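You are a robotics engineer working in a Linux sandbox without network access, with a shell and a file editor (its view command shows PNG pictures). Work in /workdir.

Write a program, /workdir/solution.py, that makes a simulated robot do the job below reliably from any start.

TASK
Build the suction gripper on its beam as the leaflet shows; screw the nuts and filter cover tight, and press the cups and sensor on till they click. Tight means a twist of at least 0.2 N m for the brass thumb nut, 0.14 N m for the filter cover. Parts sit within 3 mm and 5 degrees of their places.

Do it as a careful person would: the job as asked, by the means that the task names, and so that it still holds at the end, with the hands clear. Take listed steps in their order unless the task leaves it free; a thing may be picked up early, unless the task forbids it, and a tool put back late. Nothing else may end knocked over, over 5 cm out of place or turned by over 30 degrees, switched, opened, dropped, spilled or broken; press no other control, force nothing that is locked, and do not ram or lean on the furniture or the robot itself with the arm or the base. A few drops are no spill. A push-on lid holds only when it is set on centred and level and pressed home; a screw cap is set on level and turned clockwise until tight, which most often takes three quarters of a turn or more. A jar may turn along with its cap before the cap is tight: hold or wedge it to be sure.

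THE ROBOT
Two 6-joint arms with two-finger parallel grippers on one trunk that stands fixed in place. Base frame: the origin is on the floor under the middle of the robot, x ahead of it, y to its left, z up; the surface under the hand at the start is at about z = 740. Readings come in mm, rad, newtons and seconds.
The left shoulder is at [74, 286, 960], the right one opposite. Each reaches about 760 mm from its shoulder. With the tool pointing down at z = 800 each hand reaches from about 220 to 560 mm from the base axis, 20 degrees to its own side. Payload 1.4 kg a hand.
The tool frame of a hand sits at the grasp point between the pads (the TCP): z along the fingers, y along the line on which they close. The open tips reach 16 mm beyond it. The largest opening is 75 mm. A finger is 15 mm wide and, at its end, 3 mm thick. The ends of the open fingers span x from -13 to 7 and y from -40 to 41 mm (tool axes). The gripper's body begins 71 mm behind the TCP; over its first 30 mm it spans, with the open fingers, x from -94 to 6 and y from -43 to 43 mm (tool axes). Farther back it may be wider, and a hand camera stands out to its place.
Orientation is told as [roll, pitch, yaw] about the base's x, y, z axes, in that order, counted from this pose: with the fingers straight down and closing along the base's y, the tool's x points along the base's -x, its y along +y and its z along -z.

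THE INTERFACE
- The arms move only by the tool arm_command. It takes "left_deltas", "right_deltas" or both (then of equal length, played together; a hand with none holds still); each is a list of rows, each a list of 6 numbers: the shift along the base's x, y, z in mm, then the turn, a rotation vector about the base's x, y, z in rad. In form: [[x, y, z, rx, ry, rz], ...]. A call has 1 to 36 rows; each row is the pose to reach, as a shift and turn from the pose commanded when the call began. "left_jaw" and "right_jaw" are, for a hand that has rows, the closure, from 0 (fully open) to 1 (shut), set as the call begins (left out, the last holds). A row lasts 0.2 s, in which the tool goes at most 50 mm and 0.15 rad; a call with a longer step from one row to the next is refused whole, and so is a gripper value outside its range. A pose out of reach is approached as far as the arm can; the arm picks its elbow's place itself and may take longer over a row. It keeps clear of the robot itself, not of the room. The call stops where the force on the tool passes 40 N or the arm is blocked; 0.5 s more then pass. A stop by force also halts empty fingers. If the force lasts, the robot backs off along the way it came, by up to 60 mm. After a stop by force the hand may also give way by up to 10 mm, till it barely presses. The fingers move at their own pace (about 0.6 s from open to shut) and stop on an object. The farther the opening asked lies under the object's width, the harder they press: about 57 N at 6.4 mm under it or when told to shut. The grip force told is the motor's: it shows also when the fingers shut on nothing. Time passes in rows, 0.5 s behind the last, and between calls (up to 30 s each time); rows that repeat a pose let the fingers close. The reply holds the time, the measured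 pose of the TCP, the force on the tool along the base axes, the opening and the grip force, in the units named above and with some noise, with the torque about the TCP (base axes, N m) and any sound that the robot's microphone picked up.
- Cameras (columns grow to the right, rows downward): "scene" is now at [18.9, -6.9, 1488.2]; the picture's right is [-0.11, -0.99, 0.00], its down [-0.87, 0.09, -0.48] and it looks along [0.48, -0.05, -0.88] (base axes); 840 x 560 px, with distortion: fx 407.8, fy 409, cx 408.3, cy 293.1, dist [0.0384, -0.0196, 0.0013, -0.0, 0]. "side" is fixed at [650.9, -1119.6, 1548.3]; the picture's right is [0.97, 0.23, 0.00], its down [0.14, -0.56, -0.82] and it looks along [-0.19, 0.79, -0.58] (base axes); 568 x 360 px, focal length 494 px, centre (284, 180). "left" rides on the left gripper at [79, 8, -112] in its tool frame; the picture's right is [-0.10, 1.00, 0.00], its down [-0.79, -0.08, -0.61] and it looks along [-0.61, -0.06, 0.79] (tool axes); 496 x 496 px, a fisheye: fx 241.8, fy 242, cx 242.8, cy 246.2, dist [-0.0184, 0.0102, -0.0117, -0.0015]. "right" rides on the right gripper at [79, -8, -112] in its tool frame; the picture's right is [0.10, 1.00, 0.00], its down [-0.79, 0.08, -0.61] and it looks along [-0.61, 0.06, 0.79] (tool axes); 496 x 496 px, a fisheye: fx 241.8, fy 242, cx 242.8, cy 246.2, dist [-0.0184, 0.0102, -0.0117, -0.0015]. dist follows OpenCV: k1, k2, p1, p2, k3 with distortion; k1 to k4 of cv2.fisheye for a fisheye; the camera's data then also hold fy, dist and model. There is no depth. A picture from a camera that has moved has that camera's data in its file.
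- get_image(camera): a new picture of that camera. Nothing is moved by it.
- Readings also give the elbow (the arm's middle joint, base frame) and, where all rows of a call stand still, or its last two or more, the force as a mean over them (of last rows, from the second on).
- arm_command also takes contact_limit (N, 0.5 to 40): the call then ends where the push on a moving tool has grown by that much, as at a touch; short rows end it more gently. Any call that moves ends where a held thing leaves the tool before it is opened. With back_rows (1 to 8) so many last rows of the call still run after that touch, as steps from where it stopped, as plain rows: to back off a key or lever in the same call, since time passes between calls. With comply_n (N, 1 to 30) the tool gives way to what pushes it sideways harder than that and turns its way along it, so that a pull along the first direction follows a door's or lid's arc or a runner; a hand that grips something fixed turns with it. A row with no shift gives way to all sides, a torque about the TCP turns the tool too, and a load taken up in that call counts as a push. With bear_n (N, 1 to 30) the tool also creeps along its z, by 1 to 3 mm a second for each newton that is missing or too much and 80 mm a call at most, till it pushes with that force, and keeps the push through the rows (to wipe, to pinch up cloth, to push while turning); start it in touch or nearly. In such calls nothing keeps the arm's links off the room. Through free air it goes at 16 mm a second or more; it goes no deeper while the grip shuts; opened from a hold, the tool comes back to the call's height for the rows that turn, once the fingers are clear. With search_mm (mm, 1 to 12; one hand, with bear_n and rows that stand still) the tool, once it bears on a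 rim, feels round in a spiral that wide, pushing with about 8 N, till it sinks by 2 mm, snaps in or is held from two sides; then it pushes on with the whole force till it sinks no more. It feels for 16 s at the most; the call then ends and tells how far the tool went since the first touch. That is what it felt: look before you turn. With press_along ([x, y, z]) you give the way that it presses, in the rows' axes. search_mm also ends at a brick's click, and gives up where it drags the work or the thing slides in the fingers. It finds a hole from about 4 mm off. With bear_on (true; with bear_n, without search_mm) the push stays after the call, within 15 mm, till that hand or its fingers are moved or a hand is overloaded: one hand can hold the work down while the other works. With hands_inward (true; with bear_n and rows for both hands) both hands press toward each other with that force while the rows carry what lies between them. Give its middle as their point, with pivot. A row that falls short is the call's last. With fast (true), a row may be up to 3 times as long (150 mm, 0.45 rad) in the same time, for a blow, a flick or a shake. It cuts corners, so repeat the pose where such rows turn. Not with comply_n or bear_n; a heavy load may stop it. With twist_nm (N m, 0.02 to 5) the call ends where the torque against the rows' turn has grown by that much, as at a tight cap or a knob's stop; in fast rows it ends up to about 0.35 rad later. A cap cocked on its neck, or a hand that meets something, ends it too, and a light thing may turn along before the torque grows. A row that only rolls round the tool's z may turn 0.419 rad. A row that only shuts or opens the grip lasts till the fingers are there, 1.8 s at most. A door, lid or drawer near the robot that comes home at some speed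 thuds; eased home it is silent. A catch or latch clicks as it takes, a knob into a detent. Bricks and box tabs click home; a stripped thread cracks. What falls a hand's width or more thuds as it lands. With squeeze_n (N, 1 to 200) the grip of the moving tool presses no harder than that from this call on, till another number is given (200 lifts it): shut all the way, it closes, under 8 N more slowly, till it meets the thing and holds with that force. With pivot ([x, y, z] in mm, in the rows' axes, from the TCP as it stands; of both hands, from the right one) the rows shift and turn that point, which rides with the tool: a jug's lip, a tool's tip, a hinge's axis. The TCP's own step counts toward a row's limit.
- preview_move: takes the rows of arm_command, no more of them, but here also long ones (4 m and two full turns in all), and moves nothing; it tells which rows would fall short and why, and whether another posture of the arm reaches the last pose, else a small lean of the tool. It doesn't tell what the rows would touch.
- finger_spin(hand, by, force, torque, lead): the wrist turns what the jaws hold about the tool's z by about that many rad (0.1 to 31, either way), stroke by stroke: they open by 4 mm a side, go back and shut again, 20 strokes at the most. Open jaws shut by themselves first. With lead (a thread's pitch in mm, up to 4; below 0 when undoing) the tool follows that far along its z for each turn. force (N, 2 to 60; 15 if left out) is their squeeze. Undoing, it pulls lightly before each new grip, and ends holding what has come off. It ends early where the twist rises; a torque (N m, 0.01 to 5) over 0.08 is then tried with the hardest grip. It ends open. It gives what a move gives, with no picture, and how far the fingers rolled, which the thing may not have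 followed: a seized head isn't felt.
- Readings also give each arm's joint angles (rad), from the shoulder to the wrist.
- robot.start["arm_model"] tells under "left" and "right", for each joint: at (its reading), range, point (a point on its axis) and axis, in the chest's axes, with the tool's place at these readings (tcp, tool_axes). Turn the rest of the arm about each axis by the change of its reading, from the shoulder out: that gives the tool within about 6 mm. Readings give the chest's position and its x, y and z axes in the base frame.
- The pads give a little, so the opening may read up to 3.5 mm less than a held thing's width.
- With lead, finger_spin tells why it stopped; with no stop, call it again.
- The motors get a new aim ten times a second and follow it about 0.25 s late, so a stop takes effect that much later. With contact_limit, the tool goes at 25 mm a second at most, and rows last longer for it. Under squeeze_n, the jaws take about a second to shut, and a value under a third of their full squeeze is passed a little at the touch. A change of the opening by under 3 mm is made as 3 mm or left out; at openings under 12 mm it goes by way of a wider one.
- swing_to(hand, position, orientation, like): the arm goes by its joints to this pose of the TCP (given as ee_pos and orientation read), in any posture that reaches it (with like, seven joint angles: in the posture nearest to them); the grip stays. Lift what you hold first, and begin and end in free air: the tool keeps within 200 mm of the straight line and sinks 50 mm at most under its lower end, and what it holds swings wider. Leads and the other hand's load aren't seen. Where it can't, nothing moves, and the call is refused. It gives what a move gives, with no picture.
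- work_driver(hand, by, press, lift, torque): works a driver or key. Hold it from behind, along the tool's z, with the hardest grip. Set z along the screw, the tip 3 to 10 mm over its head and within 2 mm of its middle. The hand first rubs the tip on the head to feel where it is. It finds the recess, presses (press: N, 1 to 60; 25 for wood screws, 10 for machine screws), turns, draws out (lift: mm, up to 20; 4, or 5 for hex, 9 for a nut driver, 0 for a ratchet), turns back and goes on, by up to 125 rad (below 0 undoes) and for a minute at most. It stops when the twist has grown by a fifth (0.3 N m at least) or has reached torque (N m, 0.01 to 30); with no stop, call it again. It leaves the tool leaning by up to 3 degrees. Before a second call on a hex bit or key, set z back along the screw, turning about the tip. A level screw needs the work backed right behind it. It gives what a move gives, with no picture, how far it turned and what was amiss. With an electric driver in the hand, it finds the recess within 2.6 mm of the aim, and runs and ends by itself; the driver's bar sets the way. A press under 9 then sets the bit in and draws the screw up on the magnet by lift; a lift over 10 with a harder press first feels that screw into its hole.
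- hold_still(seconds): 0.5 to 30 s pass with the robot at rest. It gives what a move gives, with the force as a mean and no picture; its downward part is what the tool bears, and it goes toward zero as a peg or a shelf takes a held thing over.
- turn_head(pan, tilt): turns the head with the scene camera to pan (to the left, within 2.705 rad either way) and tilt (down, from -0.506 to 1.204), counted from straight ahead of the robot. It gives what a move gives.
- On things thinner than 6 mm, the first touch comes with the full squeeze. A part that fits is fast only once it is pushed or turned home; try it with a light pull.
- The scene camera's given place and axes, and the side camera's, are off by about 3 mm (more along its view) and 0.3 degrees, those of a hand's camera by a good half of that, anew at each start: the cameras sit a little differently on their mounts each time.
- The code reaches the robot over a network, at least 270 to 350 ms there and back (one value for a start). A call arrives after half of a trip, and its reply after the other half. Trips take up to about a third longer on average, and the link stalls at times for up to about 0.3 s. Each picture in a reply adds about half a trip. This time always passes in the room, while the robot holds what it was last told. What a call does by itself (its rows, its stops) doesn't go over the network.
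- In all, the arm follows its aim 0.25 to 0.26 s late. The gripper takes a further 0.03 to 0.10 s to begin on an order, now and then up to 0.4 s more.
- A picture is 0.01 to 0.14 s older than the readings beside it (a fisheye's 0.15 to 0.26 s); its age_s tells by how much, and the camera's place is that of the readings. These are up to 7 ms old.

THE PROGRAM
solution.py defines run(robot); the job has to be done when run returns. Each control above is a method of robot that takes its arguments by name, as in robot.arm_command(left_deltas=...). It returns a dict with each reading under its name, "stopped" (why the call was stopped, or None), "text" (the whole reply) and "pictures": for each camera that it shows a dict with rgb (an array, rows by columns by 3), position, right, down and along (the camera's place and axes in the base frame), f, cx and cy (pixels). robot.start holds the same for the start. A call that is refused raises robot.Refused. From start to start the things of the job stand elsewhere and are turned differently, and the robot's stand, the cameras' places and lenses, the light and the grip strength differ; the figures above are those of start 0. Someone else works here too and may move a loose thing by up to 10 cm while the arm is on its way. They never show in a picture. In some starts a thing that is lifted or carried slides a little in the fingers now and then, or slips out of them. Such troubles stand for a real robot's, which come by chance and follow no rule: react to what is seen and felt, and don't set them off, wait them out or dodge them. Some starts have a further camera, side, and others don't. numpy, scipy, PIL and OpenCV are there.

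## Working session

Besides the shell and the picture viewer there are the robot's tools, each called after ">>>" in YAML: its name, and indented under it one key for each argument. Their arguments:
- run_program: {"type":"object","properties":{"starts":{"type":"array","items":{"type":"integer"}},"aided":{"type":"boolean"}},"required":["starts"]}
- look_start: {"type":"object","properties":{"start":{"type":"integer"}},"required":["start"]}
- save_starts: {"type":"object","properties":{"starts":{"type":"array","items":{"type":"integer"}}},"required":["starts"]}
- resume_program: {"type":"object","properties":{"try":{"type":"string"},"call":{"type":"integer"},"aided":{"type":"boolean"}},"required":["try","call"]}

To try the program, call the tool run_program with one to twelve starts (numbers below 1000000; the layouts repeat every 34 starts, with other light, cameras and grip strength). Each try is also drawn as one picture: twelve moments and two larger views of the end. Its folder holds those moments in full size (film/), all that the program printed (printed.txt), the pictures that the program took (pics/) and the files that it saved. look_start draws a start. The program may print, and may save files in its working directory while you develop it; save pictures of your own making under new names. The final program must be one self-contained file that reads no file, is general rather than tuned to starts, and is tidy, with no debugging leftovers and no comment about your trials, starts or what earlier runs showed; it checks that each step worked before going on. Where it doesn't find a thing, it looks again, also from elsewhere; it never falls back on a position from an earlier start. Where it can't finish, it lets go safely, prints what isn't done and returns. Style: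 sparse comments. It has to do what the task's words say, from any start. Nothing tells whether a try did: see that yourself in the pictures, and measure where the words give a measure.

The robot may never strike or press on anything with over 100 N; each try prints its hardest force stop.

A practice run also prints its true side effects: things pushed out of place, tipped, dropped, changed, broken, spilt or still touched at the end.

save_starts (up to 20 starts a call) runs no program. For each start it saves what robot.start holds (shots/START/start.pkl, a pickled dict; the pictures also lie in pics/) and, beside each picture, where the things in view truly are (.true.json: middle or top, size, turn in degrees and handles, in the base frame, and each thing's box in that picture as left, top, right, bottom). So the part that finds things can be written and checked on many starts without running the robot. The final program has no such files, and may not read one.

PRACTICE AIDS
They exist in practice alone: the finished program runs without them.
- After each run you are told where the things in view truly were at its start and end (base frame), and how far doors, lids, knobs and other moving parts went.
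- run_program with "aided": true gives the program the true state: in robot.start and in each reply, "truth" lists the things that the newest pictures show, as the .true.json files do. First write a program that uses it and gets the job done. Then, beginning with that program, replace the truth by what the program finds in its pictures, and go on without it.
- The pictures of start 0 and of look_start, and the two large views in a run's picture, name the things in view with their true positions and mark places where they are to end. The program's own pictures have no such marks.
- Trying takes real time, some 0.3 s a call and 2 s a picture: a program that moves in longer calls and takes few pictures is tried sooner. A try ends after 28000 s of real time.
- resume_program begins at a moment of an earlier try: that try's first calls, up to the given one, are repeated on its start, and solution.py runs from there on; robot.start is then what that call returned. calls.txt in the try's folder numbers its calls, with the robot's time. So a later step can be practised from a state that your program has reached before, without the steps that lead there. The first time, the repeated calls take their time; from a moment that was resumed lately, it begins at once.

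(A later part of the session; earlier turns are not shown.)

```bash
cd /workdir; cat src/30_arm.py
```

```text
# ---------------------------------------------------------------- an arm

FLEX = np.array([0, 1.2, -2.0, 10.0, 0, 0]) * 1e-3          # rad per N m, between reading and link
BACKLASH = np.array([3.3, 1.7, 0.3, 1.4, 3.3, 2.5]) * 1e-3
INWARD = rad(70)                                            # the trunk stops the first joint soon after
STIFFNESS = np.array([80.0, 80.0, 80.0, 10.0, 10.0, 10.0])  # N m per rad
# What is learnt of an arm: joint offsets, their local drift, its base's shift against the beam, its camera's turn.
ERROR_SPREAD = np.r_[rad([1.7, 1.0, 1.0, 2.8, 1.6, 3.6]), np.array([1.5, 2, 2, 3, 2.5, 2.5]) * 1e-3, 9, 7, 1.5, [0.003] * 3]
LEAD_SPREAD = np.array([3.0, 4.0, 5.0, 8.0, 7.0, 6.0]) * 1e-3
PULSE_GAIN = np.array([0.6, 0.7, 0.6, 0.45, 0.45, 0.5])
PULSE_NOISE = np.array([1.5, 3.0, 4.0, 2.0, 1.5, 2.0]) * 1e-3

# Outline of the open right gripper as its camera sees it: segments in tool axes.
GRIPPER_OUTLINE = np.array([
    [11.4, 56.2, -57.3, 10.1, 42.6, -20.8], [9.7, 41.3, -15.8, 7.9, 38.7, 8.7], [-4.4, 36.5, 13.6, -43.9, 36.3, -43.2],
    [4.7, 37.4, 14.7, -1.1, 37.5, 15.3], [-21.2, 51.8, -69.5, 15.2, 52.4, -69.0], [9.7, -44.0, -20.6, 12.0, -55.9, -55.2],
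    [7.6, -39.5, 8.6, 9.3, -42.7, -15.9], [-35.1, -36.9, -32.9, -1.3, -35.8, 9.4], [11.9, -56.1, -58.0, 12.9, -55.4, -73.3],
    [2.2, 18.7, -72.2, 1.2, -0.8, -71.8], [9.3, -6.3, -66.0, 9.3, -24.2, -66.0], [-4.6, -2.0, -67.4, -4.6, -1.7, -60.4],
]).reshape(-1, 2, 3)

# A finger from its inner face outward: (z, x from, x to, thickness).
FINGER = np.array([(16, -3, 7, 2), (8, -8, 8, 3), (-20, -28, 10, 6.5), (-48, -47, 11.5, 15), (-58, -75, 12, 19),
                   (-72, -94, 13, 19)], float)


def gripper_hulls(opening):
    """Convex pieces of the gripper, in tool axes."""
    hulls = [corners((13, -94), (-46, 46), (-65, -100)), corners((-10, -75), (-32, 32), (-100, -200))]
    for s in (-1, 1):
        rings = [corners((x0, x1), s * (opening / 2 + np.array([0, thick])), [z]) for z, x0, x1, thick in FINGER]
        hulls += [np.vstack(pair) for pair in zip(rings, rings[1:])]
    return hulls


def nominal_mount(side):
    along = unit([-0.6117, 0.0594 * side, 0.7888])
    right = np.array([0.0976 * side, 0.9952, 0])
    right = unit(right - along * (along @ right))
    return pose(np.c_[right, np.cross(along, right), along], [78.5, -7.8 * side, -112.3])


def blend(A, B, t, turn=None):
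    """Pose between A and B; a tool that closes level keeps doing so."""
    turn = wrap(yaw_of(B) - yaw_of(A)) if turn is None else turn
    rest = logm((rz(turn) @ A[:3, :3]).T @ B[:3, :3])
    return pose(rz(turn * t) @ A[:3, :3] @ expm(rest * t), A[:3, 3] * (1 - t) + B[:3, 3] * t)


class Arm:
    """Moves one arm by its true pose, working against the friction of each joint."""

    def __init__(self, robot, name):
        self.robot, self.name = robot, name
        self.errors, self.doubt = np.zeros(18), np.diag(ERROR_SPREAD**2)
        self.play, self.seat = np.zeros(6), nominal_mount(SIDE[name])
        self.lead_trim, self.pulse_trim = np.zeros((2, 6)), np.zeros((2, 6))
        self.travel = np.zeros(6)
        self.q = self.joints(robot.start)
        self.take(robot.start)
        self.lead_doubt = np.diag(np.r_[np.zeros(6), LEAD_SPREAD, LEAD_SPREAD]**2)
        self.reset_aim(0.5)

    def reset_aim(self, spread, strain=0.0):
        """Takes the measured pose for the commanded one, with so many mm of doubt."""
        self.aim = forward(self.name, self.q + strain)
        self.lead_doubt[:6], self.lead_doubt[:, :6] = 0, 0
        self.lead_doubt[:6, :6] = np.diag(spread * np.repeat([1, 0.004], 3))**2

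    def joints(self, reply):
        return np.delete(reply[self.name + "_joint angles"], 2)

    def take(self, reply):
        q = self.joints(reply)
        self.play = np.clip(self.play + (q - self.q) / BACKLASH, -1, 1)
        self.travel += abs(q - self.q)
        self.q, self.reply = q, reply
        self.opening = reply[self.name + "_opening"]
        self.force = np.array(reply.get(self.name + "_mean force", reply[self.name + "_contact_force"]))
        self.load = jacobian(self.name, q).T @ np.r_[1e-3 * self.force, reply[self.name + "_torque"]]

    @property
    def offset(self):
        return self.errors[:6] + self.errors[6:12]

    @property
    def base(self):
        return self.errors[12:15]

    @property
    def mount(self):
        return self.seat @ pose(expm(self.errors[15:]))

    @property
    def link_angles(self):
        return self.q + self.offset + FLEX * gravity(self.name, self.q) - BACKLASH * self.play

    @property
    def tool(self):
        return shifted(forward(self.name, self.link_angles), self.base)

    def jacobian(self, point):
        return jacobian(self.name, self.link_angles, point - self.base)

    def reading_for(self, T):
        q = inverse(self.name, shifted(T, -self.base))
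        return q - self.offset - FLEX * gravity(self.name, q)

    def slack(self, T):
        """How far the nearest joint is from its limit at these poses."""
        q = inverse(self.name, shifted(T, -self.base))
        limits = np.minimum(q - self.offset - Q_MIN, Q_MAX - q + self.offset).min(-1)
        return np.minimum(limits, np.minimum(q[..., 2] - Q_MIN[2], 2.5 * (INWARD - q[..., 0])))

    def friction(self, q):
        """Half width of each joint's dead band, and the command offset at its middle."""
        load = gravity(self.name, q)
        band = np.array([6.5, 10, 5, 22, 18, 14]) + np.array([0, 2.3, 2.7, 8, 8, 8]) * abs(load)
        return band * 1e-3, -np.array([0, 0.5, 0.8, 4, 4, 4]) * load * 1e-3

    def send(self, commands, opening=None, **options):
        """Plays joint commands, one a row."""
        poses = []
        for q in commands:
            T, before = forward(self.name, np.clip(q, Q_MIN + 0.005, Q_MAX - 0.005)), poses[-1] if poses else self.aim
            step = gap(before, T)
            n = int(max(norm(step[:3]) / 49, norm(step[3:]) / 0.145) / (3 if options.get("fast") else 1)) + 1
            poses += [twist(step * (k + 1) / n, before[:3, 3]) @ before for k in range(n)]
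        if opening is not None:
            options[self.name + "_jaw"] = float(np.clip(1 - opening / 75, 0, 1))
        for i in range(0, len(poses), 36):
            rows = [gap(self.aim, T).tolist() for T in poses[i:i + 36]]
            reply = self.robot.arm_command(**{self.name + "_deltas": rows}, **options)
            self.take(reply)
            if reply["stopped"]:
                self.reset_aim(4.0)
                break
            if any("out of reach" in key for key in reply):
                self.reset_aim(6.0, -self.load / STIFFNESS)
                raise Trouble(f"the {self.name} arm fell short")
            self.aim = poses[i:i + 36][-1]
        return reply

    def rest_command(self):
        return self.q + self.friction(self.q)[1]

    def commands_for(self, poses):
        """Commands that lead each joint by its friction, the readings they should give and the ways they end in."""
        commands, way, last = [], np.zeros(6), self.q - BACKLASH * self.play
        for T in poses:
            q = self.reading_for(T)
            way = np.clip(way + (q - last) / 0.002, -1, 1)
            band, sag = self.friction(q)
            lead = band + np.where(way > 0, *self.lead_trim)
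            commands.append(q + sag + way * (lead + BACKLASH))
            last = q
        return commands, last + way * BACKLASH, way

    def route(self, targets, speed):
        """Poses a row apart through the targets, easing in and out."""
        poses = [self.tool] + list(targets)
        steps = [gap(a, b) for a, b in zip(poses, poses[1:])]
        knots = np.cumsum([0] + [max(norm(s[:3]), 330 * norm(s[3:]), 1e-3) for s in steps])
        n = int(knots[-1] / (0.2 * speed) * 1.3) + 2
        t = np.arange(1, n + 1) / n
        places = np.interp((t - 0.3 * np.sin(2 * np.pi * t) / (2 * np.pi)) * knots[-1], knots, np.arange(len(knots)))
        spans = np.minimum(places.astype(int), len(steps) - 1)
        return [blend(poses[k], poses[k + 1], u - k) for k, u in zip(spans, places)]

    def glide(self, *targets, speed=200, opening=None, free=True):
        before = self.q
        commands, goal, way = self.commands_for(self.route(targets, speed))
        stretched = goal[2] < 0.62     # a nearly straight elbow follows late
        reply = self.send(commands + commands[-1:] * (2 + 3 * stretched) + [goal + self.friction(goal)[1]] * (1 + stretched), opening)
        if reply["stopped"]:
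            raise Trouble(f"the {self.name} arm was stopped: {reply['stopped']}")
        if free:
            self.learn(goal, way * (abs(goal - before) > 0.02) * (abs(way) > 0.9))

    def learn(self, goal, way):
        """Kalman update of the commanded pose and the leads from where the moved joints came to rest."""
        R, moved = self.aim[:3, :3], way != 0
        turn = np.eye(6)
        turn[3:, 3:] = R
        H = np.c_[np.linalg.solve(jacobian(self.name, self.q), turn), np.diag(way > 0) * -1, np.diag(way < 0)][moved]
        P = self.lead_doubt + np.diag(np.r_[np.zeros(6), LEAD_SPREAD, LEAD_SPREAD] * 0.15)**2
        S = H @ P @ H.T + np.diag(LEAD_SPREAD[moved] * 0.5)**2
        limit = 3 * np.sqrt(np.diag(S))
        K = P @ H.T @ np.linalg.inv(S)
        x, self.lead_doubt = K @ np.clip((self.q - goal)[moved], -limit, limit), P - K @ H @ P
        self.aim = pose(R @ expm(x[3:6]), self.aim[:3, 3] + x[:3])
        self.lead_trim = self.lead_trim + x[6:].reshape(2, 6)

    def nudge(self, step):
        """Moves joints by a few mrad with one short pulse of the command."""
        way, before = np.sign(step), self.q
        step = step + BACKLASH * (way - self.play) * abs(way)
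        band, sag = self.friction(before)
        kick = way * (1.55 * band + np.where(way > 0, *self.pulse_trim)) + step / PULSE_GAIN
        rest = before + sag
        self.send([rest, rest + kick, rest], fast=True)
        learn = 0.6 * np.clip((step - self.q + before) * way, -0.006, 0.006) / PULSE_GAIN
        self.pulse_trim = np.clip(self.pulse_trim + learn * np.array([way > 0, way < 0]), -0.02, 0.03)

    def settle(self, target, tolerance=(1.0, 1.0, 1.0, 0.02), point=(0, 0, 0), tries=6):
        """Brings a point of the tool within the tolerance (x, y, z, turn) of where the target pose has it."""
        weight = 1 / np.r_[tolerance[:3], [tolerance[3]] * 3]
        here = pose(None, point)
        for attempt in range(tries + 1):
            error = gap(self.tool @ here, target @ here) * weight
            if abs(error).max() < 1 or attempt == tries:
                return abs(error).max()
            J = self.jacobian(apply(self.tool, point)) * weight[:, None]
            plans = []
            for use in map(np.array, itertools.product((0, 1), repeat=6)):
                step = np.linalg.solve((J * use).T @ (J * use) + np.eye(6) * 0.03**-2, (J * use).T @ error)
                noise = (PULSE_NOISE + 0.15 * abs(step)) * use
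                plans.append((norm(error - J @ step)**2 + 0.4 * norm(J * noise)**2, step * use))
            cost, step = min(plans, key=lambda plan: plan[0])
            if cost > norm(error)**2 - 0.3:
                return abs(error).max()
            if abs(step).max() > 0.025:
                self.glide(target, speed=60)
            else:
                self.nudge(step)

    def grip(self, opening, rows=3, **options):
        self.send([self.rest_command()] * rows, opening, **options)

    def bearing_down(self, commands, point, force):
        """The commands with a downward push at a point added."""
        wrench = np.r_[0, 0, -1e-3 * force, 0, 0, 0]
        return [q + jacobian(self.name, q + self.offset, point - self.base).T @ wrench / STIFFNESS for q in commands]

    def dip_commands(self, point, depth):
        """Commands that lower a point by the shoulder alone, which keeps it from straying sideways."""
        band, sag = self.friction(self.q)
        lead, drop = band[1] + self.lead_trim[0, 1], depth / -self.jacobian(point)[2, 1]
        return [self.q + sag + np.eye(6)[1] * (lead + drop * k / 3) for k in (1, 2, 3, 3)]

    def twirl(self, target, point, depth, force, angles):
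        """Sets a point down and turns to and fro about it under a light push, so that a hole finds its pin."""
        path = np.concatenate([np.linspace(a, b, int(abs(b - a) / 0.1) + 2)[1:] for a, b in zip((0, *angles), angles)])
        commands = self.bearing_down(self.commands_for([turned(target, a, point) for a in path])[0], point, force)
        self.send(self.dip_commands(point, depth) + commands + commands[-1:], fast=True)

    def push(self, target, point, force):
        commands = self.commands_for(self.route([target], 30))[0]
        commands = [self.bearing_down([q], point, force * (k + 1) / len(commands))[0] for k, q in enumerate(commands)]
        self.send(commands + commands[-1:] * 2)

    def stroke(self, start, centre, angle, opening, wait, force=0.0, **options):
        """Sets the fingers, waits so many rows for them and turns about the vertical through the centre."""
        n = int(abs(angle) / 0.13) + 2
        t = np.arange(1, n + 1) / n
        t = t - 0.2 * np.sin(2 * np.pi * t) / (2 * np.pi)
        commands, goal, _ = self.commands_for([turned(start, angle * u, centre) for u in t])
        commands = self.bearing_down(commands, centre, force)
        rows = [self.rest_command()] * wait + commands + commands[-1:] + [goal + self.friction(goal)[1]]
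        return self.send(rows, opening, fast=True, **options)

    def twist_about(self, point):
        """The torque on the tool about the vertical through a point, N m."""
        return self.reply[self.name + "_torque"][2] + 1e-3 * np.cross(self.tool[:3, 3] - point, self.force)[2]

    def picture(self):
        keep = np.ones(18)
        keep[6:12] = np.exp(-self.travel.sum() / 1.5 - 0.15 * np.minimum(self.travel / 0.005, 1))
        self.errors, self.travel = self.errors * keep, np.zeros(6)
        self.doubt = self.doubt * np.outer(keep, keep) + np.diag(ERROR_SPREAD**2 * (1 - keep**2))
        view = View(self.robot.get_image(camera=self.name)["pictures"][self.name], self.tool @ self.mount)
        for hull in gripper_hulls(self.opening):
            view.hide(apply(self.tool, hull))
        return view

    def sensitivity(self, view):
        """How the arm's errors move things in its picture, and the spread of that twist about the camera."""
        G = np.zeros((6, 18))
        G[:, :6] = G[:, 6:12] = -self.jacobian(view.eye)
        G[:3, 12:15], G[3:, 15:] = -np.eye(3), -view.C[:3, :3]
        return G, G @ self.doubt @ G.T + np.diag([0.3] * 3 + [0.0007] * 3)**2

    def doubt_at(self, view, point):
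        """Covariance of where a point appears in a view, from the arm's errors."""
        A = np.c_[np.eye(3), np.cross(np.eye(3), point - view.eye).T]
        return A @ self.sensitivity(view)[1] @ A.T

    def unsettle(self, share):
        self.doubt = self.doubt + np.diag(share * ERROR_SPREAD)**2

    def correct(self, view, G, S, fit):
        self.errors = self.errors + self.doubt @ G.T @ np.linalg.solve(S, fit.x)
        view.C = self.tool @ self.mount

    def calibrate(self, view, marks, others):
        """Kalman update of the arm's errors from the beam and what is fixed on it. Returns the fit's score."""
        G, S = self.sensitivity(view)
        fit, unsure = view.fit(marks, others, S, (6, 4, 3, 2, 2), view.eye, room=True), np.diag(S)[3:].max() > 0.012**2
        if unsure or (fit.score < 0.62 and fit.count > 150):
            more = np.diag(0.35 * ERROR_SPREAD)**2
            wide = S + G @ more @ G.T + unsure * np.diag([6] * 3 + [0.015] * 3)**2
            best = search_beam(view, marks, others, wide, fit, 20 if unsure else 5 * (fit.score < 0.45))
            note('  search', fit.score, int(fit.count), best.score, int(best.count), deg(best.x - fit.x))
            if best.score > max(fit.score + 0.07 * (not unsure), 0.58):
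                self.doubt = self.doubt + more
                self.correct(view, G, wide, best)
                G, S = self.sensitivity(view)
                fit = view.fit(marks, others, S, (4, 3, 2, 2), view.eye, room=True)
        if fit.score < (0.65 if unsure else 0.45) or fit.count < (150 if unsure else 80):
            return 0.0
        self.correct(view, G, S, fit)
        W, PG = np.linalg.inv(S), self.doubt @ G.T
        self.doubt = self.doubt - PG @ (W - W @ np.linalg.solve(fit.info + W, W)) @ PG.T
        self.doubt = (self.doubt + self.doubt.T) / 2
        return fit.score

    def seat_camera(self, view):
        """Finds how the camera sits on its mount from the outline of the open fingers."""
        side, t = SIDE[self.name], np.linspace(0, 1, 10)[:, None]
        ends = GRIPPER_OUTLINE * [1, side, 1]
        P = (ends[:, :1] * (1 - t) + ends[:, 1:] * t).reshape(-1, 3)
        G = np.repeat(unit(ends[:, 1] - ends[:, 0]), 10, 0) * side
        sigma, x = np.array([2.0] * 3 + [0.003] * 3), np.zeros(6)

        def seat(x):
            return nominal_mount(side) @ pose(expm(x[3:]), x[:3])

        for reach in (10, 7, 4, 3, 2, 2):
            uv, n = view.lens.across(inv(seat(x)), P, G)
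            offset, quality = match(view.image, uv, n, np.full((len(P), 3), 1 / 240), reach)
            J = np.stack([((view.lens.project(apply(inv(seat(x + e)), P)) - uv) * n).sum(1) / e.sum()
                          for e in np.diag(sigma * 1e-3)], 1)
            dx = np.zeros(6)
            for _ in range(4):
                w = quality / (1 + ((offset - J @ dx) / max(0.3 * reach, 0.5))**2)**2
                dx = np.linalg.solve((J.T * w) @ J + np.diag(sigma**-2), (J.T * w) @ offset - x / sigma**2)
            x = x + dx
        return np.mean((quality > 0) & (abs(offset - J @ dx) < 0.7)), seat(x)


def search_beam(view, marks, others, spread, fit, tries):
    """Looks for a better fit of the beam: slid along its length, and from scattered starts."""
    def fitted(start, reaches):
        return view.fit(marks, others, spread, reaches, view.eye, start, room=True)

    def slid(fit):
        for _ in range(2):
            shift = view.displaced(fit.D).slide(marks, others, 36) if fit.score > 0.3 else 0 * UP
            if abs(shift[1]) > 1.5 or (norm(shift) > 4 and fit.score < 0.7):
                fit = max(fit, fitted(fit.x + [*shift, 0, 0, 0], (5, 4, 3, 2, 2)), key=worth)
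        return fit

    def worth(fit):
        return fit.score * np.sqrt(fit.count)

    best = slid(fit)
    for start in view.scatter(marks, others, spread, view.eye, tries) if tries and best.score < 0.8 else ():
        best = max(best, slid(fitted(start, (6, 5, 4, 3, 2, 2))), key=worth)
        if best.score > 0.8:
            break
    return best


def find_beam(view):
    """Searches a picture from a fixed camera for the beam. Returns the score and the body."""
    P, G, gauges, weight = view.outline([Body(BEAM, pose(None, (540, 0, TABLE)))], [])
    keep = np.random.default_rng(0).random(len(P)) < weight * 500 / max(weight.sum(), 1)
    P, G, gauges = P[keep] - (540, 0, TABLE), G[keep], gauges[keep]
    if len(P) < 50:
        return 0.0, None
    image, ys, guesses = cv2.GaussianBlur(view.image, (0, 0), 1.0), np.arange(-120, 121, 6), []
    for yaw, x in itertools.product(rad([-4, -2, 0, 2, 4]), range(380, 720, 3)):
        n = view.lens.across(inv(view.C) @ pose(rz(yaw), (x, 0, TABLE)), P, G)[1]
        uv = view.project(P @ rz(yaw).T + np.c_[0 * ys + x, ys, 0 * ys + TABLE][:, None])
        merit = np.clip(((sample(image, uv + 2 * n) - sample(image, uv - 2 * n)) * gauges).sum(2), -0.3, 0.7).mean(1)
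        guesses.append((merit.max(), x, ys[merit.argmax()], yaw))
    found = []
    for _, x, y, yaw in sorted(guesses)[-4:]:
        beam = Body(BEAM, pose(rz(yaw), (x, y, TABLE)))
        fit = view.fit([beam], [], [10, 10, 3, 0.004, 0.004, 0.02], (4, 3, 2, 2, 2))
        T = fit.D @ beam.T
        found.append((fit.score, Body(BEAM, pose(rz(yaw_of(T)), (T[0, 3], T[1, 3], TABLE)))))
    return max(found, key=lambda f: f[0])
```

```bash
cd /workdir; cat src/20_models.py; cat src/50_plan.py
```

```text
# ---------------------------------------------------------------- the things

BEAM_TOP = 44.0
STUDS = (-138.7, -46.2, 46.2, 138.7)
STUD_TOP = 68.5
FILTER_Y, FILTER_SEAT, FILTER_PIN, COVER_SEAT = -198.2, 54.8, 69.2, 48.5
SENSOR_Y, SENSOR_PIN = 198.0, 53.5
BAR_FOOT, BAR_TOP = 9.4, 21.4
NIPPLE_Y, NIPPLE_FOOT, NIPPLE_TOP = 56.15, 38.5, 46.7
PLATE_TOP, LEAFLET_SLOPE = 8.0, rad(60)


def lathe(paint, profile, xy=(0, 0)):
    return [Cone(paint, xy, z0, z1, r0, r1) for (z0, r0), (z1, r1) in zip(profile, profile[1:]) if z1 > z0]


def spot(paint, z, r, xy=(0, 0)):
    return Cone(paint, xy, z - 0.05, z + 0.05, r)


def beam_shape():
    solids = [Box("alu", (-15, 15), (-220, 220), (14.4, BEAM_TOP)), Box("jig", (-26, 26), (-236.2, 236.2), (0, 5.5))]
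    for s in (-1, 1):
        solids.append(Box("jig", (-19.9, 19.9), (s * 220.5, s * 232.2), (5.5, 24)))
        solids += [Box("jig", (u * 15.5, u * 25.1), (s * 80.2, s * 104.5), (5.5, 28)) for u in (-1, 1)]
        solids.append(Cone("steel", (0, SENSOR_Y + 10 * s), BEAM_TOP, SENSOR_PIN, 2.5))
    solids += [Cone("steel", (0, y), BEAM_TOP, STUD_TOP, 3) for y in STUDS] + [Box("steel", (15, 28), (-16, 16), (23, 35))]
    solids += lathe("black", [(BEAM_TOP, 14.3), (COVER_SEAT, 14.3), (COVER_SEAT, 11.1), (FILTER_SEAT, 11.1)], (0, FILTER_Y))
    return Shape(solids + [Cone("brass", (0, FILTER_Y), FILTER_SEAT, FILTER_PIN, 3.25)])


def cross_arm_shape():
    solids = [Box("blue", (-10.9, 10.9), (-69.7, 69.7), (10.3, 21.7)), spot("black", 21.7, 3.1)]
    for s in (-1, 1):
        xy = (0, s * NIPPLE_Y)
        solids += [Box("blue", (-10.8, 10.8), (s * 15.7, s * 20.6), (0, 10.3)), Cone("steel", xy, 21.7, 24.8, 6.9),
                   Cone("steel", xy, 24.8, NIPPLE_FOOT, 5.3), Cone("brass", xy, NIPPLE_FOOT, NIPPLE_TOP, 2.85)]
    return Shape(solids)


def plate_shape(width, length, xs, ys):
    slab = Box("plate", (-width / 2, width / 2), (-length / 2, length / 2), (0, PLATE_TOP))
    return Shape([slab] + [Cone("steel", xy, PLATE_TOP, 17, 2.2) for xy in itertools.product(xs, ys)])


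BEAM = beam_shape()
PIN = Shape(lathe("brass", [(0, 2.85), (6.6, 2.85), (8.2, 1.3)]))
PLATES = [plate_shape(86, 180, (-23, 23), (-69, -23, 23, 69)), plate_shape(95, 95, (-28, 28), (-28, 28)),
          plate_shape(56, 110, [0], (-31, 31))]
LEAFLET = Shape([Box("paper", (0, 300), (-211, 211), (-2, 0))])
SHAPES = {
    "cross arm": cross_arm_shape(),
    "nut": Shape(lathe("brass", [(0, 6.5), (5.8, 6.5), (5.8, 12.6), (13.9, 12.6)]) + [spot("black", 13.9, 3.1)]),
    "cup": Shape(lathe("red", [(0, 7.2), (8.2, 7.2), (12.65, 10.8), (16.4, 7.45), (23, 11.4)]) + [spot("mouth", 23, 10.6)]),
    "filter": Shape(lathe("white", [(0, 8.0), (22, 8.0)]) + [spot("jig", z, 4.4) for z in (0, 22)]),
    "cover": Shape(lathe("cover", [(0, 15.75), (12.75, 15.75), (12.75, 14.8), (33.4, 14.8), (35.45, 12.85)])),
    "sensor": Shape([Box("yellow", (-9, 9), (-16.9, 16.9), (0, 29.8))]
                    + [spot("lens", 30.0, 4.6, (0, y)) for y in (-7.3, 7.3)]
                    + [spot("bore", 0.0, 2.6, (0, y)) for y in (-10, 10)]),
}
NEEDED = {"cross arm": 4, "nut": 4, "cup": 8, "filter": 1, "cover": 1, "sensor": 1}
ROUND = ("nut", "cup", "filter", "cover")


class Part(Body):
    def __init__(self, kind, T):
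        super().__init__(SHAPES[kind], T)
        self.kind, self.doubt = kind, 1.2

    @property
    def upright(self):
        return tilt_of(self.T) < 0.2


class Seat(Part):
    """The place of a part on the beam or on a cross arm; once filled, that part."""

    def __init__(self, kind, parent, p, R=None):
        self.parent, self.local = parent, pose(R, p)
        self.filled = self.fast = False
        super().__init__(kind, self.home)

    @property
    def home(self):
        return self.parent.T @ self.local


def seats_on(beam):
    foot = BEAM_TOP - BAR_FOOT
    bars = [Seat("cross arm", beam, (0, y, foot), rz(np.pi / 2)) for y in STUDS]
    return (bars + [Seat("nut", beam, (0, y, foot + BAR_TOP)) for y in STUDS]
            + [Seat("cup", bar, (0, y, NIPPLE_FOOT)) for y in (-NIPPLE_Y, NIPPLE_Y) for bar in bars]
            + [Seat("filter", beam, (0, FILTER_Y, FILTER_SEAT)), Seat("cover", beam, (0, FILTER_Y, COVER_SEAT)),
               Seat("sensor", beam, (0, SENSOR_Y, BEAM_TOP))])


# ---------------------------------------------------------------- planning

GRIP = np.array([1.0, 0, 8])    # tool axes: the middle of a hold
TIP = np.array([6.0, 0, 15.5])  # and where the shut fingers press
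LEAN_STEP = rad(5)
LEANS, HEADINGS = np.arange(-7, 12) * LEAN_STEP, rad(np.arange(-180, 180, 7.5))
RELAY = 3.0                     # cost of setting a part down and taking it up again

# A handle closes along one of the part's axes, or on something round where the axis is None.
Handle = namedtuple("Handle", "point axis width cost lift", defaults=(0, 0))
HANDLES = {
    "cross arm": [Handle((0, y, 22), 0, 22, cost) for y, cost in ((0, 0), (-28, 2), (28, 2), (-56, 6), (56, 6))]
    + [Handle((0, y, 35), None, 10.6, 7) for y in (-NIPPLE_Y, NIPPLE_Y)],
    "nut": [Handle((0, 0, 13), None, 25.5), Handle((0, 0, 13), None, 25.5, 2, 4.5)],
    "cup": [Handle((0, 0, 13), None, 22.8), Handle((0, 0, 13), None, 22.8, 2, 5.5)],
    "filter": [Handle((0, 0, 16), None, 16), Handle((0, 0, 16), None, 16, 2, 5.5)],
    "cover": [Handle((0, 0, 24), None, 29.6)],
    "sensor": [Handle((0, 0, 20), 1, 33.8), Handle((0, 0, 20), 0, 18, 0.5)],
}
Hold = namedtuple("Hold", "arm handle opening point headings costs")
Move = namedtuple("Move", "cost part hold heading lean seat spot end_heading end_lean", defaults=(None,) * 8)
NO_MOVE = Move(np.inf)


def cheapest(moves):
    return min(moves, key=lambda move: move.cost, default=NO_MOVE)


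def lowest_index(costs):
    return np.unravel_index(costs.argmin(), costs.shape)


def grasp_pose(point, heading, lean, reach=GRIP):
    return tool_pose(point, heading, lean) @ pose(None, -reach)


def heading_and_lean(T):
    along = T[:3, 2] @ rz(yaw_of(T))
    return yaw_of(T), np.arctan2(along[0], -along[2])


@functools.lru_cache(None)
def hand_cloud(hand, opening):
    """Points on the fingers, the gripper's body, the camera and the wrist, in tool axes."""
    z = np.arange(16, -72, -3.0)
    back, front, thick = (np.interp(-z, -FINGER[:, 0], FINGER[:, k]) for k in (1, 2, 3))
    fingers = [np.c_[x, s * (opening / 2 + k * thick), z] for s in (-1, 1) for x in (back, front) for k in (0, 1)]
    tips = corners((-0.5, 2, 4.5), (-opening / 2 - 1, opening / 2 + 1), [16])
    across = np.linspace(-46, 46, 11)
    body = [corners(np.linspace(-94, 13, 12), across, [-65]), corners((-94, 13), across, (-74, -83, -92, -100))]
    camera = apply(nominal_mount(SIDE[hand]), corners((-12, -4, 4, 12), (-12, -4, 4, 12), (-22, -10, 2)))
    wrist = WRIST + 58 * unit(corners(*[(-3, -1, 1, 3)] * 3))
    return np.vstack(fingers + [tips] + body + [camera, wrist]).astype(np.float32)


class Relief:
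    """Height map of the table, widened by several margins."""

    MARGINS = (0, 2.5, 5, 7.5, 10)

    def __init__(self, world, without=None, ghosts=()):
        heights = world.ground()
        for body in world.bodies(without, *world.leaflet) + list(ghosts):
            draw(heights, body)
        self.levels, self.wall = [cv2.dilate(heights, disc(margin)) for margin in self.MARGINS], world.wall

    @staticmethod
    def place(poses, cloud):
        poses = poses.astype(np.float32)
        return cloud @ poses[:, :3, :3].transpose(0, 2, 1) + poses[:, None, :3, 3]

    def clearance(self, poses, cloud):
        """Room round the cloud at each pose; room under it counts for more than room beside it."""
        X = self.place(poses, cloud)
        (i, j), z = cells(X), X[..., 2]
        room, near = np.full(z.shape, 12.0), z - self.levels[-1][i, j] < 5
        i, j, z = i[near], j[near], z[near]
        room[near] = np.min([np.hypot(max(margin - CELL / 2, 0), 2.5 * np.maximum(z - heights[i, j], 0))
                             for margin, heights in zip(self.MARGINS, self.levels)], 0)
        return np.minimum(room.min(1), 0.5 * (self.wall - X[..., 1].max(1)))

    def headroom(self, poses, cloud):
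        X = self.place(poses, cloud)
        return (X[..., 2] - cv2.dilate(self.levels[-1], disc(10))[cells(X)]).min(1)


def lean_cost(lean):
    return ((lean - rad(18)) / rad(28))**2


def rate(arm, relief, point, headings, opening, reach=GRIP):
    """How awkward it is to have the hand at a point, for each heading and lean."""
    T = np.tile(np.eye(4), (len(headings), len(LEANS), 1, 1))
    T[..., :3, :3] = np.array([rz(h) for h in headings])[:, None] @ np.array([ry(-lean) @ DOWN for lean in LEANS])
    T[..., :3, 3] = point - T[..., :3, :3] @ reach
    slack = np.minimum(arm.slack(T), arm.slack(raised(T, 30)) + 0.06)
    room = np.zeros(slack.shape)
    room[slack > 0.12] = relief.clearance(T[slack > 0.12], hand_cloud(arm.name, round(opening)))
    turn = wrap(headings - bearing(point - shoulder(arm.name)))[:, None]
    costs = lean_cost(LEANS) + (turn / rad(75))**2 + 20 * np.maximum(0.45 - slack, 0)**2 + 0.14 * np.maximum(7.5 - room, 0)**2
    return np.where(room > 1.5, costs, np.inf)


def closings(part, handle):
    """Where the fingers take a handle, and the headings at which they close level on it."""
    point, axis = apply(part.T, handle.point), part.T[:3, 2]
    point[2] = max(point[2], apply(part.T, part.shape.hull)[:, 2].min() + 12.5) + handle.lift
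    if handle.axis is None:
        return point, HEADINGS if abs(axis[2]) > 0.97 else bearing(axis) + np.array([0, np.pi])
    across = part.T[:3, handle.axis]
    return point, bearing(across) + np.array([-0.5, 0.5] if abs(across[2]) < 0.25 else []) * np.pi


def tippings(part, heading):
    """Ways to set down a part held at this heading: lean steps to make, the tip that leaves it at rest, and the cost."""
    ahead, aside, up = part.T[:3, 2] @ rz(heading)
    if part.upright or abs(aside) > 0.3:
        return [(0, 0.0, 0.0)]
    ways = []
    for rest in (0, np.pi / 2, -np.pi / 2):
        tip = wrap(np.arctan2(ahead, up) - rest)
        for steps in range(-len(LEANS) + 1, len(LEANS)):
            short = abs(tip - steps * LEAN_STEP)
            if short < rad(19) and abs(steps) <= abs(tip) / LEAN_STEP + 0.5:
                ways.append((steps, tip, (short / rad(14))**2))
    return ways


def stepped(costs, steps):
    """Costs over the leans, read so many steps further on."""
    k = np.arange(len(LEANS)) + steps
    return np.where((k >= 0) & (k < len(LEANS)), costs[..., k % len(LEANS)], np.inf)


class Planner:
    """Chooses hands, holds and places for the things as they stand now."""

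    def __init__(self, world, arms):
        self.world, self.arms, self.relief, self.placings = world, arms, Relief(world), {}

    def holds(self, part, relief):
        found, best = [], np.inf
        for handle, (spare, extra) in itertools.product(HANDLES[part.kind], ((16, 0), (9, 1.5))):
            point, headings = closings(part, handle)
            extra += handle.cost
            if len(headings) == 0 or (len(headings) > 2 and best < extra + 1):
                continue
            trailing = (part.centre - point)[:2] @ [np.cos(headings), np.sin(headings)] < -15
            for arm in self.arms:
                costs = rate(arm, relief, point, headings, handle.width + spare) + extra
                costs[np.ix_(trailing, LEANS > rad(31))] = np.inf
                if np.isfinite(costs.min()):
                    found.append(Hold(arm, handle, handle.width + spare, point, headings, costs))
                    best = min(best, costs.min())
        return found

    def effort(self, part, ghosts=()):
        """The cost of the easiest hold on a part."""
        return min([hold.costs.min() for hold in self.holds(part, Relief(self.world, part, ghosts))] + [np.inf])

    def placing(self, seat, arm, handle, turn):
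        """Headings and costs for holding a part at its seat, with room to turn it to and fro."""
        key = seat, arm, handle, turn
        if key not in self.placings:
            point, headings = closings(Part(seat.kind, seat.home @ pose(rz(turn))), handle)
            costs = sum(rate(arm, self.relief, point, headings + swing, handle.width + 12) for swing in (-0.22, 0.22))
            self.placings[key] = headings, costs + 3.0 * (LEANS < 0)
        return self.placings[key]

    def ease(self, seat):
        handles = [handle for handle in HANDLES[seat.kind] if handle.cost < 3]
        return min(self.placing(seat, arm, handle, 0)[1].min() + handle.cost for arm in self.arms for handle in handles)

    def direct(self, part, holds, seat):
        """The best way to carry a part to its seat in one hold."""
        moves = []
        for hold in holds if part.upright else ():
            if part.kind in ROUND:
                headings, costs = self.placing(seat, hold.arm, hold.handle, 0)
                total = hold.costs.min(0) + costs.min(0)
                k = total.argmin()
                moves.append(Move(total[k], part, hold, hold.headings[hold.costs[:, k].argmin()], LEANS[k],
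                                  seat, None, headings[costs[:, k].argmin()], LEANS[k]))
            for turn in (0, np.pi) if hold.handle.axis is not None and hold.handle.cost < 3 else ():
                headings, costs = self.placing(seat, hold.arm, hold.handle, turn)
                i, k = lowest_index(hold.costs + costs)
                moves.append(Move(hold.costs[i, k] + costs[i, k], part, hold, hold.headings[i], LEANS[k],
                                  seat, None, headings[i], LEANS[k]))
        return cheapest(moves)

    def ghosts(self, kind, bars=None):
        """What will stand on the beam, or on some of its cross arms, by the last part of a kind."""
        order = list(NEEDED)
        return [seat for seat in self.world.seats if not seat.filled and order.index(seat.kind) <= order.index(kind)
                and (bars is None or any(abs(seat.p[1] - bar.p[1]) < 20 for bar in bars))]

    def spots(self, without):
        """Free places on the table, and a map of the room round each cell."""
        taken = np.zeros(GRID.shape[:2], np.float32)
        for body in self.world.bodies(without) + self.ghosts("sensor"):
            draw(taken, body)
        room = cv2.distanceTransform(((taken == 0) & self.world.top).astype(np.uint8), cv2.DIST_L2, 5) * CELL
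        reach = np.array([norm(GRID - shoulder(hand)[:2], axis=-1) for hand in SIDE])
        merit = np.where((room > 27) & (reach.min(0) < 620), np.minimum(room, 50) - 0.04 * abs(reach - 470).mean(0), -99)
        found = []
        while merit.max() > -99 and len(found) < 22:
            found.append(GRID[lowest_index(-merit)])
            merit[norm(GRID - found[-1], axis=-1) < 50] = -99
        return found, room

    def onward(self, part, relief, seats):
        """What it will cost to bring a part to one of the seats from where it would then rest."""
        holds, ease = self.holds(part, relief), min(map(self.ease, seats))
        costs = [hold.costs.min() + 3 * RELAY + ease for hold in holds] + [np.inf]
        if part.upright:
            return min([c - RELAY for c in costs] + [self.direct(part, holds, seat).cost for seat in seats])
        for hold in holds:
            for heading, row in zip(hold.headings, hold.costs) if len(hold.headings) == 2 else ():
                costs += [(row + stepped(lean_cost(LEANS), steps)).min() + cost + RELAY + ease
                          for steps, tip, cost in tippings(part, heading)
                          if (ry(-tip) @ rz(-heading) @ part.T[:3, 2])[2] > 0.9]
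        return min(costs)

    def puts(self, part, holds, spots):
        """Ways to set a part down elsewhere: the move, the part at rest there, and a key for its like."""
        relief, headings, tables = Relief(self.world, part), HEADINGS[::2], {}
        for hold in holds:
            spins = part.kind in ROUND and len(hold.headings) > 2
            for i in [None] if spins else np.argsort(hold.costs.min(1))[:2]:
                rows = hold.costs.argmin(0) if spins else np.full(len(LEANS), i)
                pick, heading = hold.costs[rows, np.arange(len(LEANS))], hold.headings[rows[0]]
                local = pose(rz(-heading)) @ shifted(part.T, -hold.point)
                for steps, tip, extra in tippings(part, heading):
                    if not np.isfinite((pick + stepped(0 * LEANS, steps)).min()):
                        continue
                    tipped = pose(ry(-steps * LEAN_STEP)) @ local
                    height = round(0.5 - apply(tipped, part.shape.hull)[:, 2].min() / 2) * 2 - 1
                    rest = ry(-tip) @ local[:3, :3]
                    plain = part.kind in ROUND and rest[2, 2] > 0.9
                    for n, spot in enumerate(spots):
                        key = hold.arm, n, height, hold.opening
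                        if key not in tables:
                            tables[key] = rate(hold.arm, relief, np.r_[spot, TABLE + height], headings, hold.opening)
                        total = pick + stepped(tables[key], steps) + extra + RELAY
                        for j in [lowest_index(total)[0]] if plain else np.flatnonzero(np.isfinite(total.min(1))):
                            k, R = total[j].argmin(), rz(headings[j])
                            move = Move(total[j, k], part, hold, hold.headings[rows[k]], LEANS[k],
                                        None, spot, headings[j], LEANS[k] + steps * LEAN_STEP)
                            xy = spot + R[:2] @ apply(tipped, part.shape.centre)
                            yield move, R @ rest, xy, (n, plain or tuple(np.round(5 * R @ rest)[:, 1:].flat))

    def relocation(self, part, holds, seats, in_the_way=False):
        """The best way to set a part down where it is easier to take to one of the seats."""
        later, (spots, room) = Relief(self.world, part, self.ghosts(part.kind)), self.spots(None if in_the_way else part)
        outline, ease = part.shape.edges(UP)[0], min(map(self.ease, seats))
        best, known, staying = NO_MOVE, {}, self.onward(part, later, seats)
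        for move, R, xy, key in sorted(self.puts(part, holds, spots), key=lambda put: put[0].cost):
            if move.cost + ease >= best.cost:
                break
            if move.cost + ease + (RELAY + 2) * (R[2, 2] < 0.9) >= best.cost:
                continue
            if key not in known:
                there = self.world.resting(part.kind, R, xy)
                free = room[cells(apply(there.T, outline))].min()
                known[key] = self.onward(there, later, seats) + (max(36 - free, 0) / 14)**2 if free > 10 else np.inf
            if known[key] < staying - 1 or in_the_way:
                best = cheapest([best, move._replace(cost=move.cost + known[key])])
        return best

    def open_seats(self, kind):
        return [seat for seat in self.world.seats if seat.kind == kind and not seat.filled]

    def clearing(self, part):
        return self.relocation(part, self.holds(part, Relief(self.world, part)), self.open_seats(part.kind), True)

    def unloading(self, arm, part, handle):
        """The best way to set down a part that is in the hand."""
        heading, lean = heading_and_lean(arm.tool)
        costs = np.where(abs(LEANS - lean) == abs(LEANS - lean).min(), 0, np.inf)[None]
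        hold = Hold(arm, handle, handle.width + 14, apply(arm.tool, GRIP), np.array([heading]), costs)
        return self.relocation(part, [hold], self.open_seats(part.kind), True)

    def next_move(self, kind):
        parts, seats = [part for part in self.world.loose if part.kind == kind], self.open_seats(kind)
        holds = [self.holds(part, Relief(self.world, part)) for part in parts]
        effort = np.array([min([hold.costs.min() for hold in ways] + [200]) for ways in holds])
        direct = [[self.direct(part, ways, seat) for seat in seats] for part, ways in zip(parts, holds)]
        relayed = effort[:, None] + RELAY + np.minimum([self.ease(seat) for seat in seats], 200)
        costs = np.minimum([[move.cost for move in row] for row in direct], relayed + 1.5)
        due = np.array([seat.p[0] > max(other.p[0] for other in seats) - 50 for seat in seats])
        urge = np.zeros(len(parts))
        if kind == "cross arm":
            urge = np.minimum([self.effort(part, self.ghosts(kind)) for part in parts], effort + 20) - effort
        pairs = [(i, j) for i, j in zip(*linear_sum_assignment(costs * (1 + 0.2 * due)))]
        for i, j in sorted(pairs, key=lambda p: (not due[p[1]], costs[p] - urge[p[0]])):
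            move = direct[i][j]
            if move.cost > relayed[i, j] + 0.5:
                move = cheapest([move, self.relocation(parts[i], holds[i], [seats[j]])])
            if np.isfinite(move.cost):
                return self.rescue(move) or move
        return cheapest(self.clearing(other) for part in parts for other in self.world.loose
                        if other is not part and norm(other.centre - part.centre) < other.shape.radius + 50)

    def rescue(self, move):
        """A move for a part that this cross arm and what goes on it would shut in."""
        if move.seat is None or move.part.kind != "cross arm":
            return None
        bars = [seat for seat in self.world.fitted if seat.kind == "cross arm"] + [move.seat]
        for part in sorted(self.world.loose, key=lambda part: part.p[0]):
            if part is not move.part and part.centre[0] > self.world.beam.p[0] - 150:
                later = self.effort(part, self.ghosts(part.kind, bars))
                if later > 4 and later > self.effort(part) + 1.5:
                    clearing = self.clearing(part)
                    if np.isfinite(clearing.cost):
                        return clearing
        return None

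    def stance(self, point, opening, reach=GRIP, without=None):
        """The best hand for a point, with its heading and lean."""
        relief = Relief(self.world, without)
        tables = [rate(arm, relief, point, HEADINGS, opening, reach) for arm in self.arms]
        n, i, k = lowest_index(np.array(tables))
        if not np.isfinite(tables[n][i, k]):
            raise Trouble("no hand reaches there")
        return self.arms[n], HEADINGS[i], LEANS[k]

    def sweep(self, seat, opening):
        """The best hand and lean for screwing a part, and the headings between which it turns."""
        relief, point, best = Relief(self.world, seat), apply(seat.home, HANDLES[seat.kind][0].point), (np.inf,)
        for arm in self.arms:
            costs = rate(arm, relief, point, HEADINGS, opening) + 3.0 * (LEANS < 0)
            for steps in range(3, 17):
                window = np.array([np.roll(costs, -n, 0) for n in range(steps + 1)])
                total = window.max(0) + window.mean(0) + 3 * (16 / steps - 1)
                i, k = lowest_index(total)
                if total[i, k] < best[0]:
                    best = total[i, k], arm, LEANS[k], HEADINGS[i] + steps * rad(7.5), HEADINGS[i]
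        if not np.isfinite(best[0]):
            raise Trouble(f"no room to turn the {seat.kind}")
        return best[1:]
```

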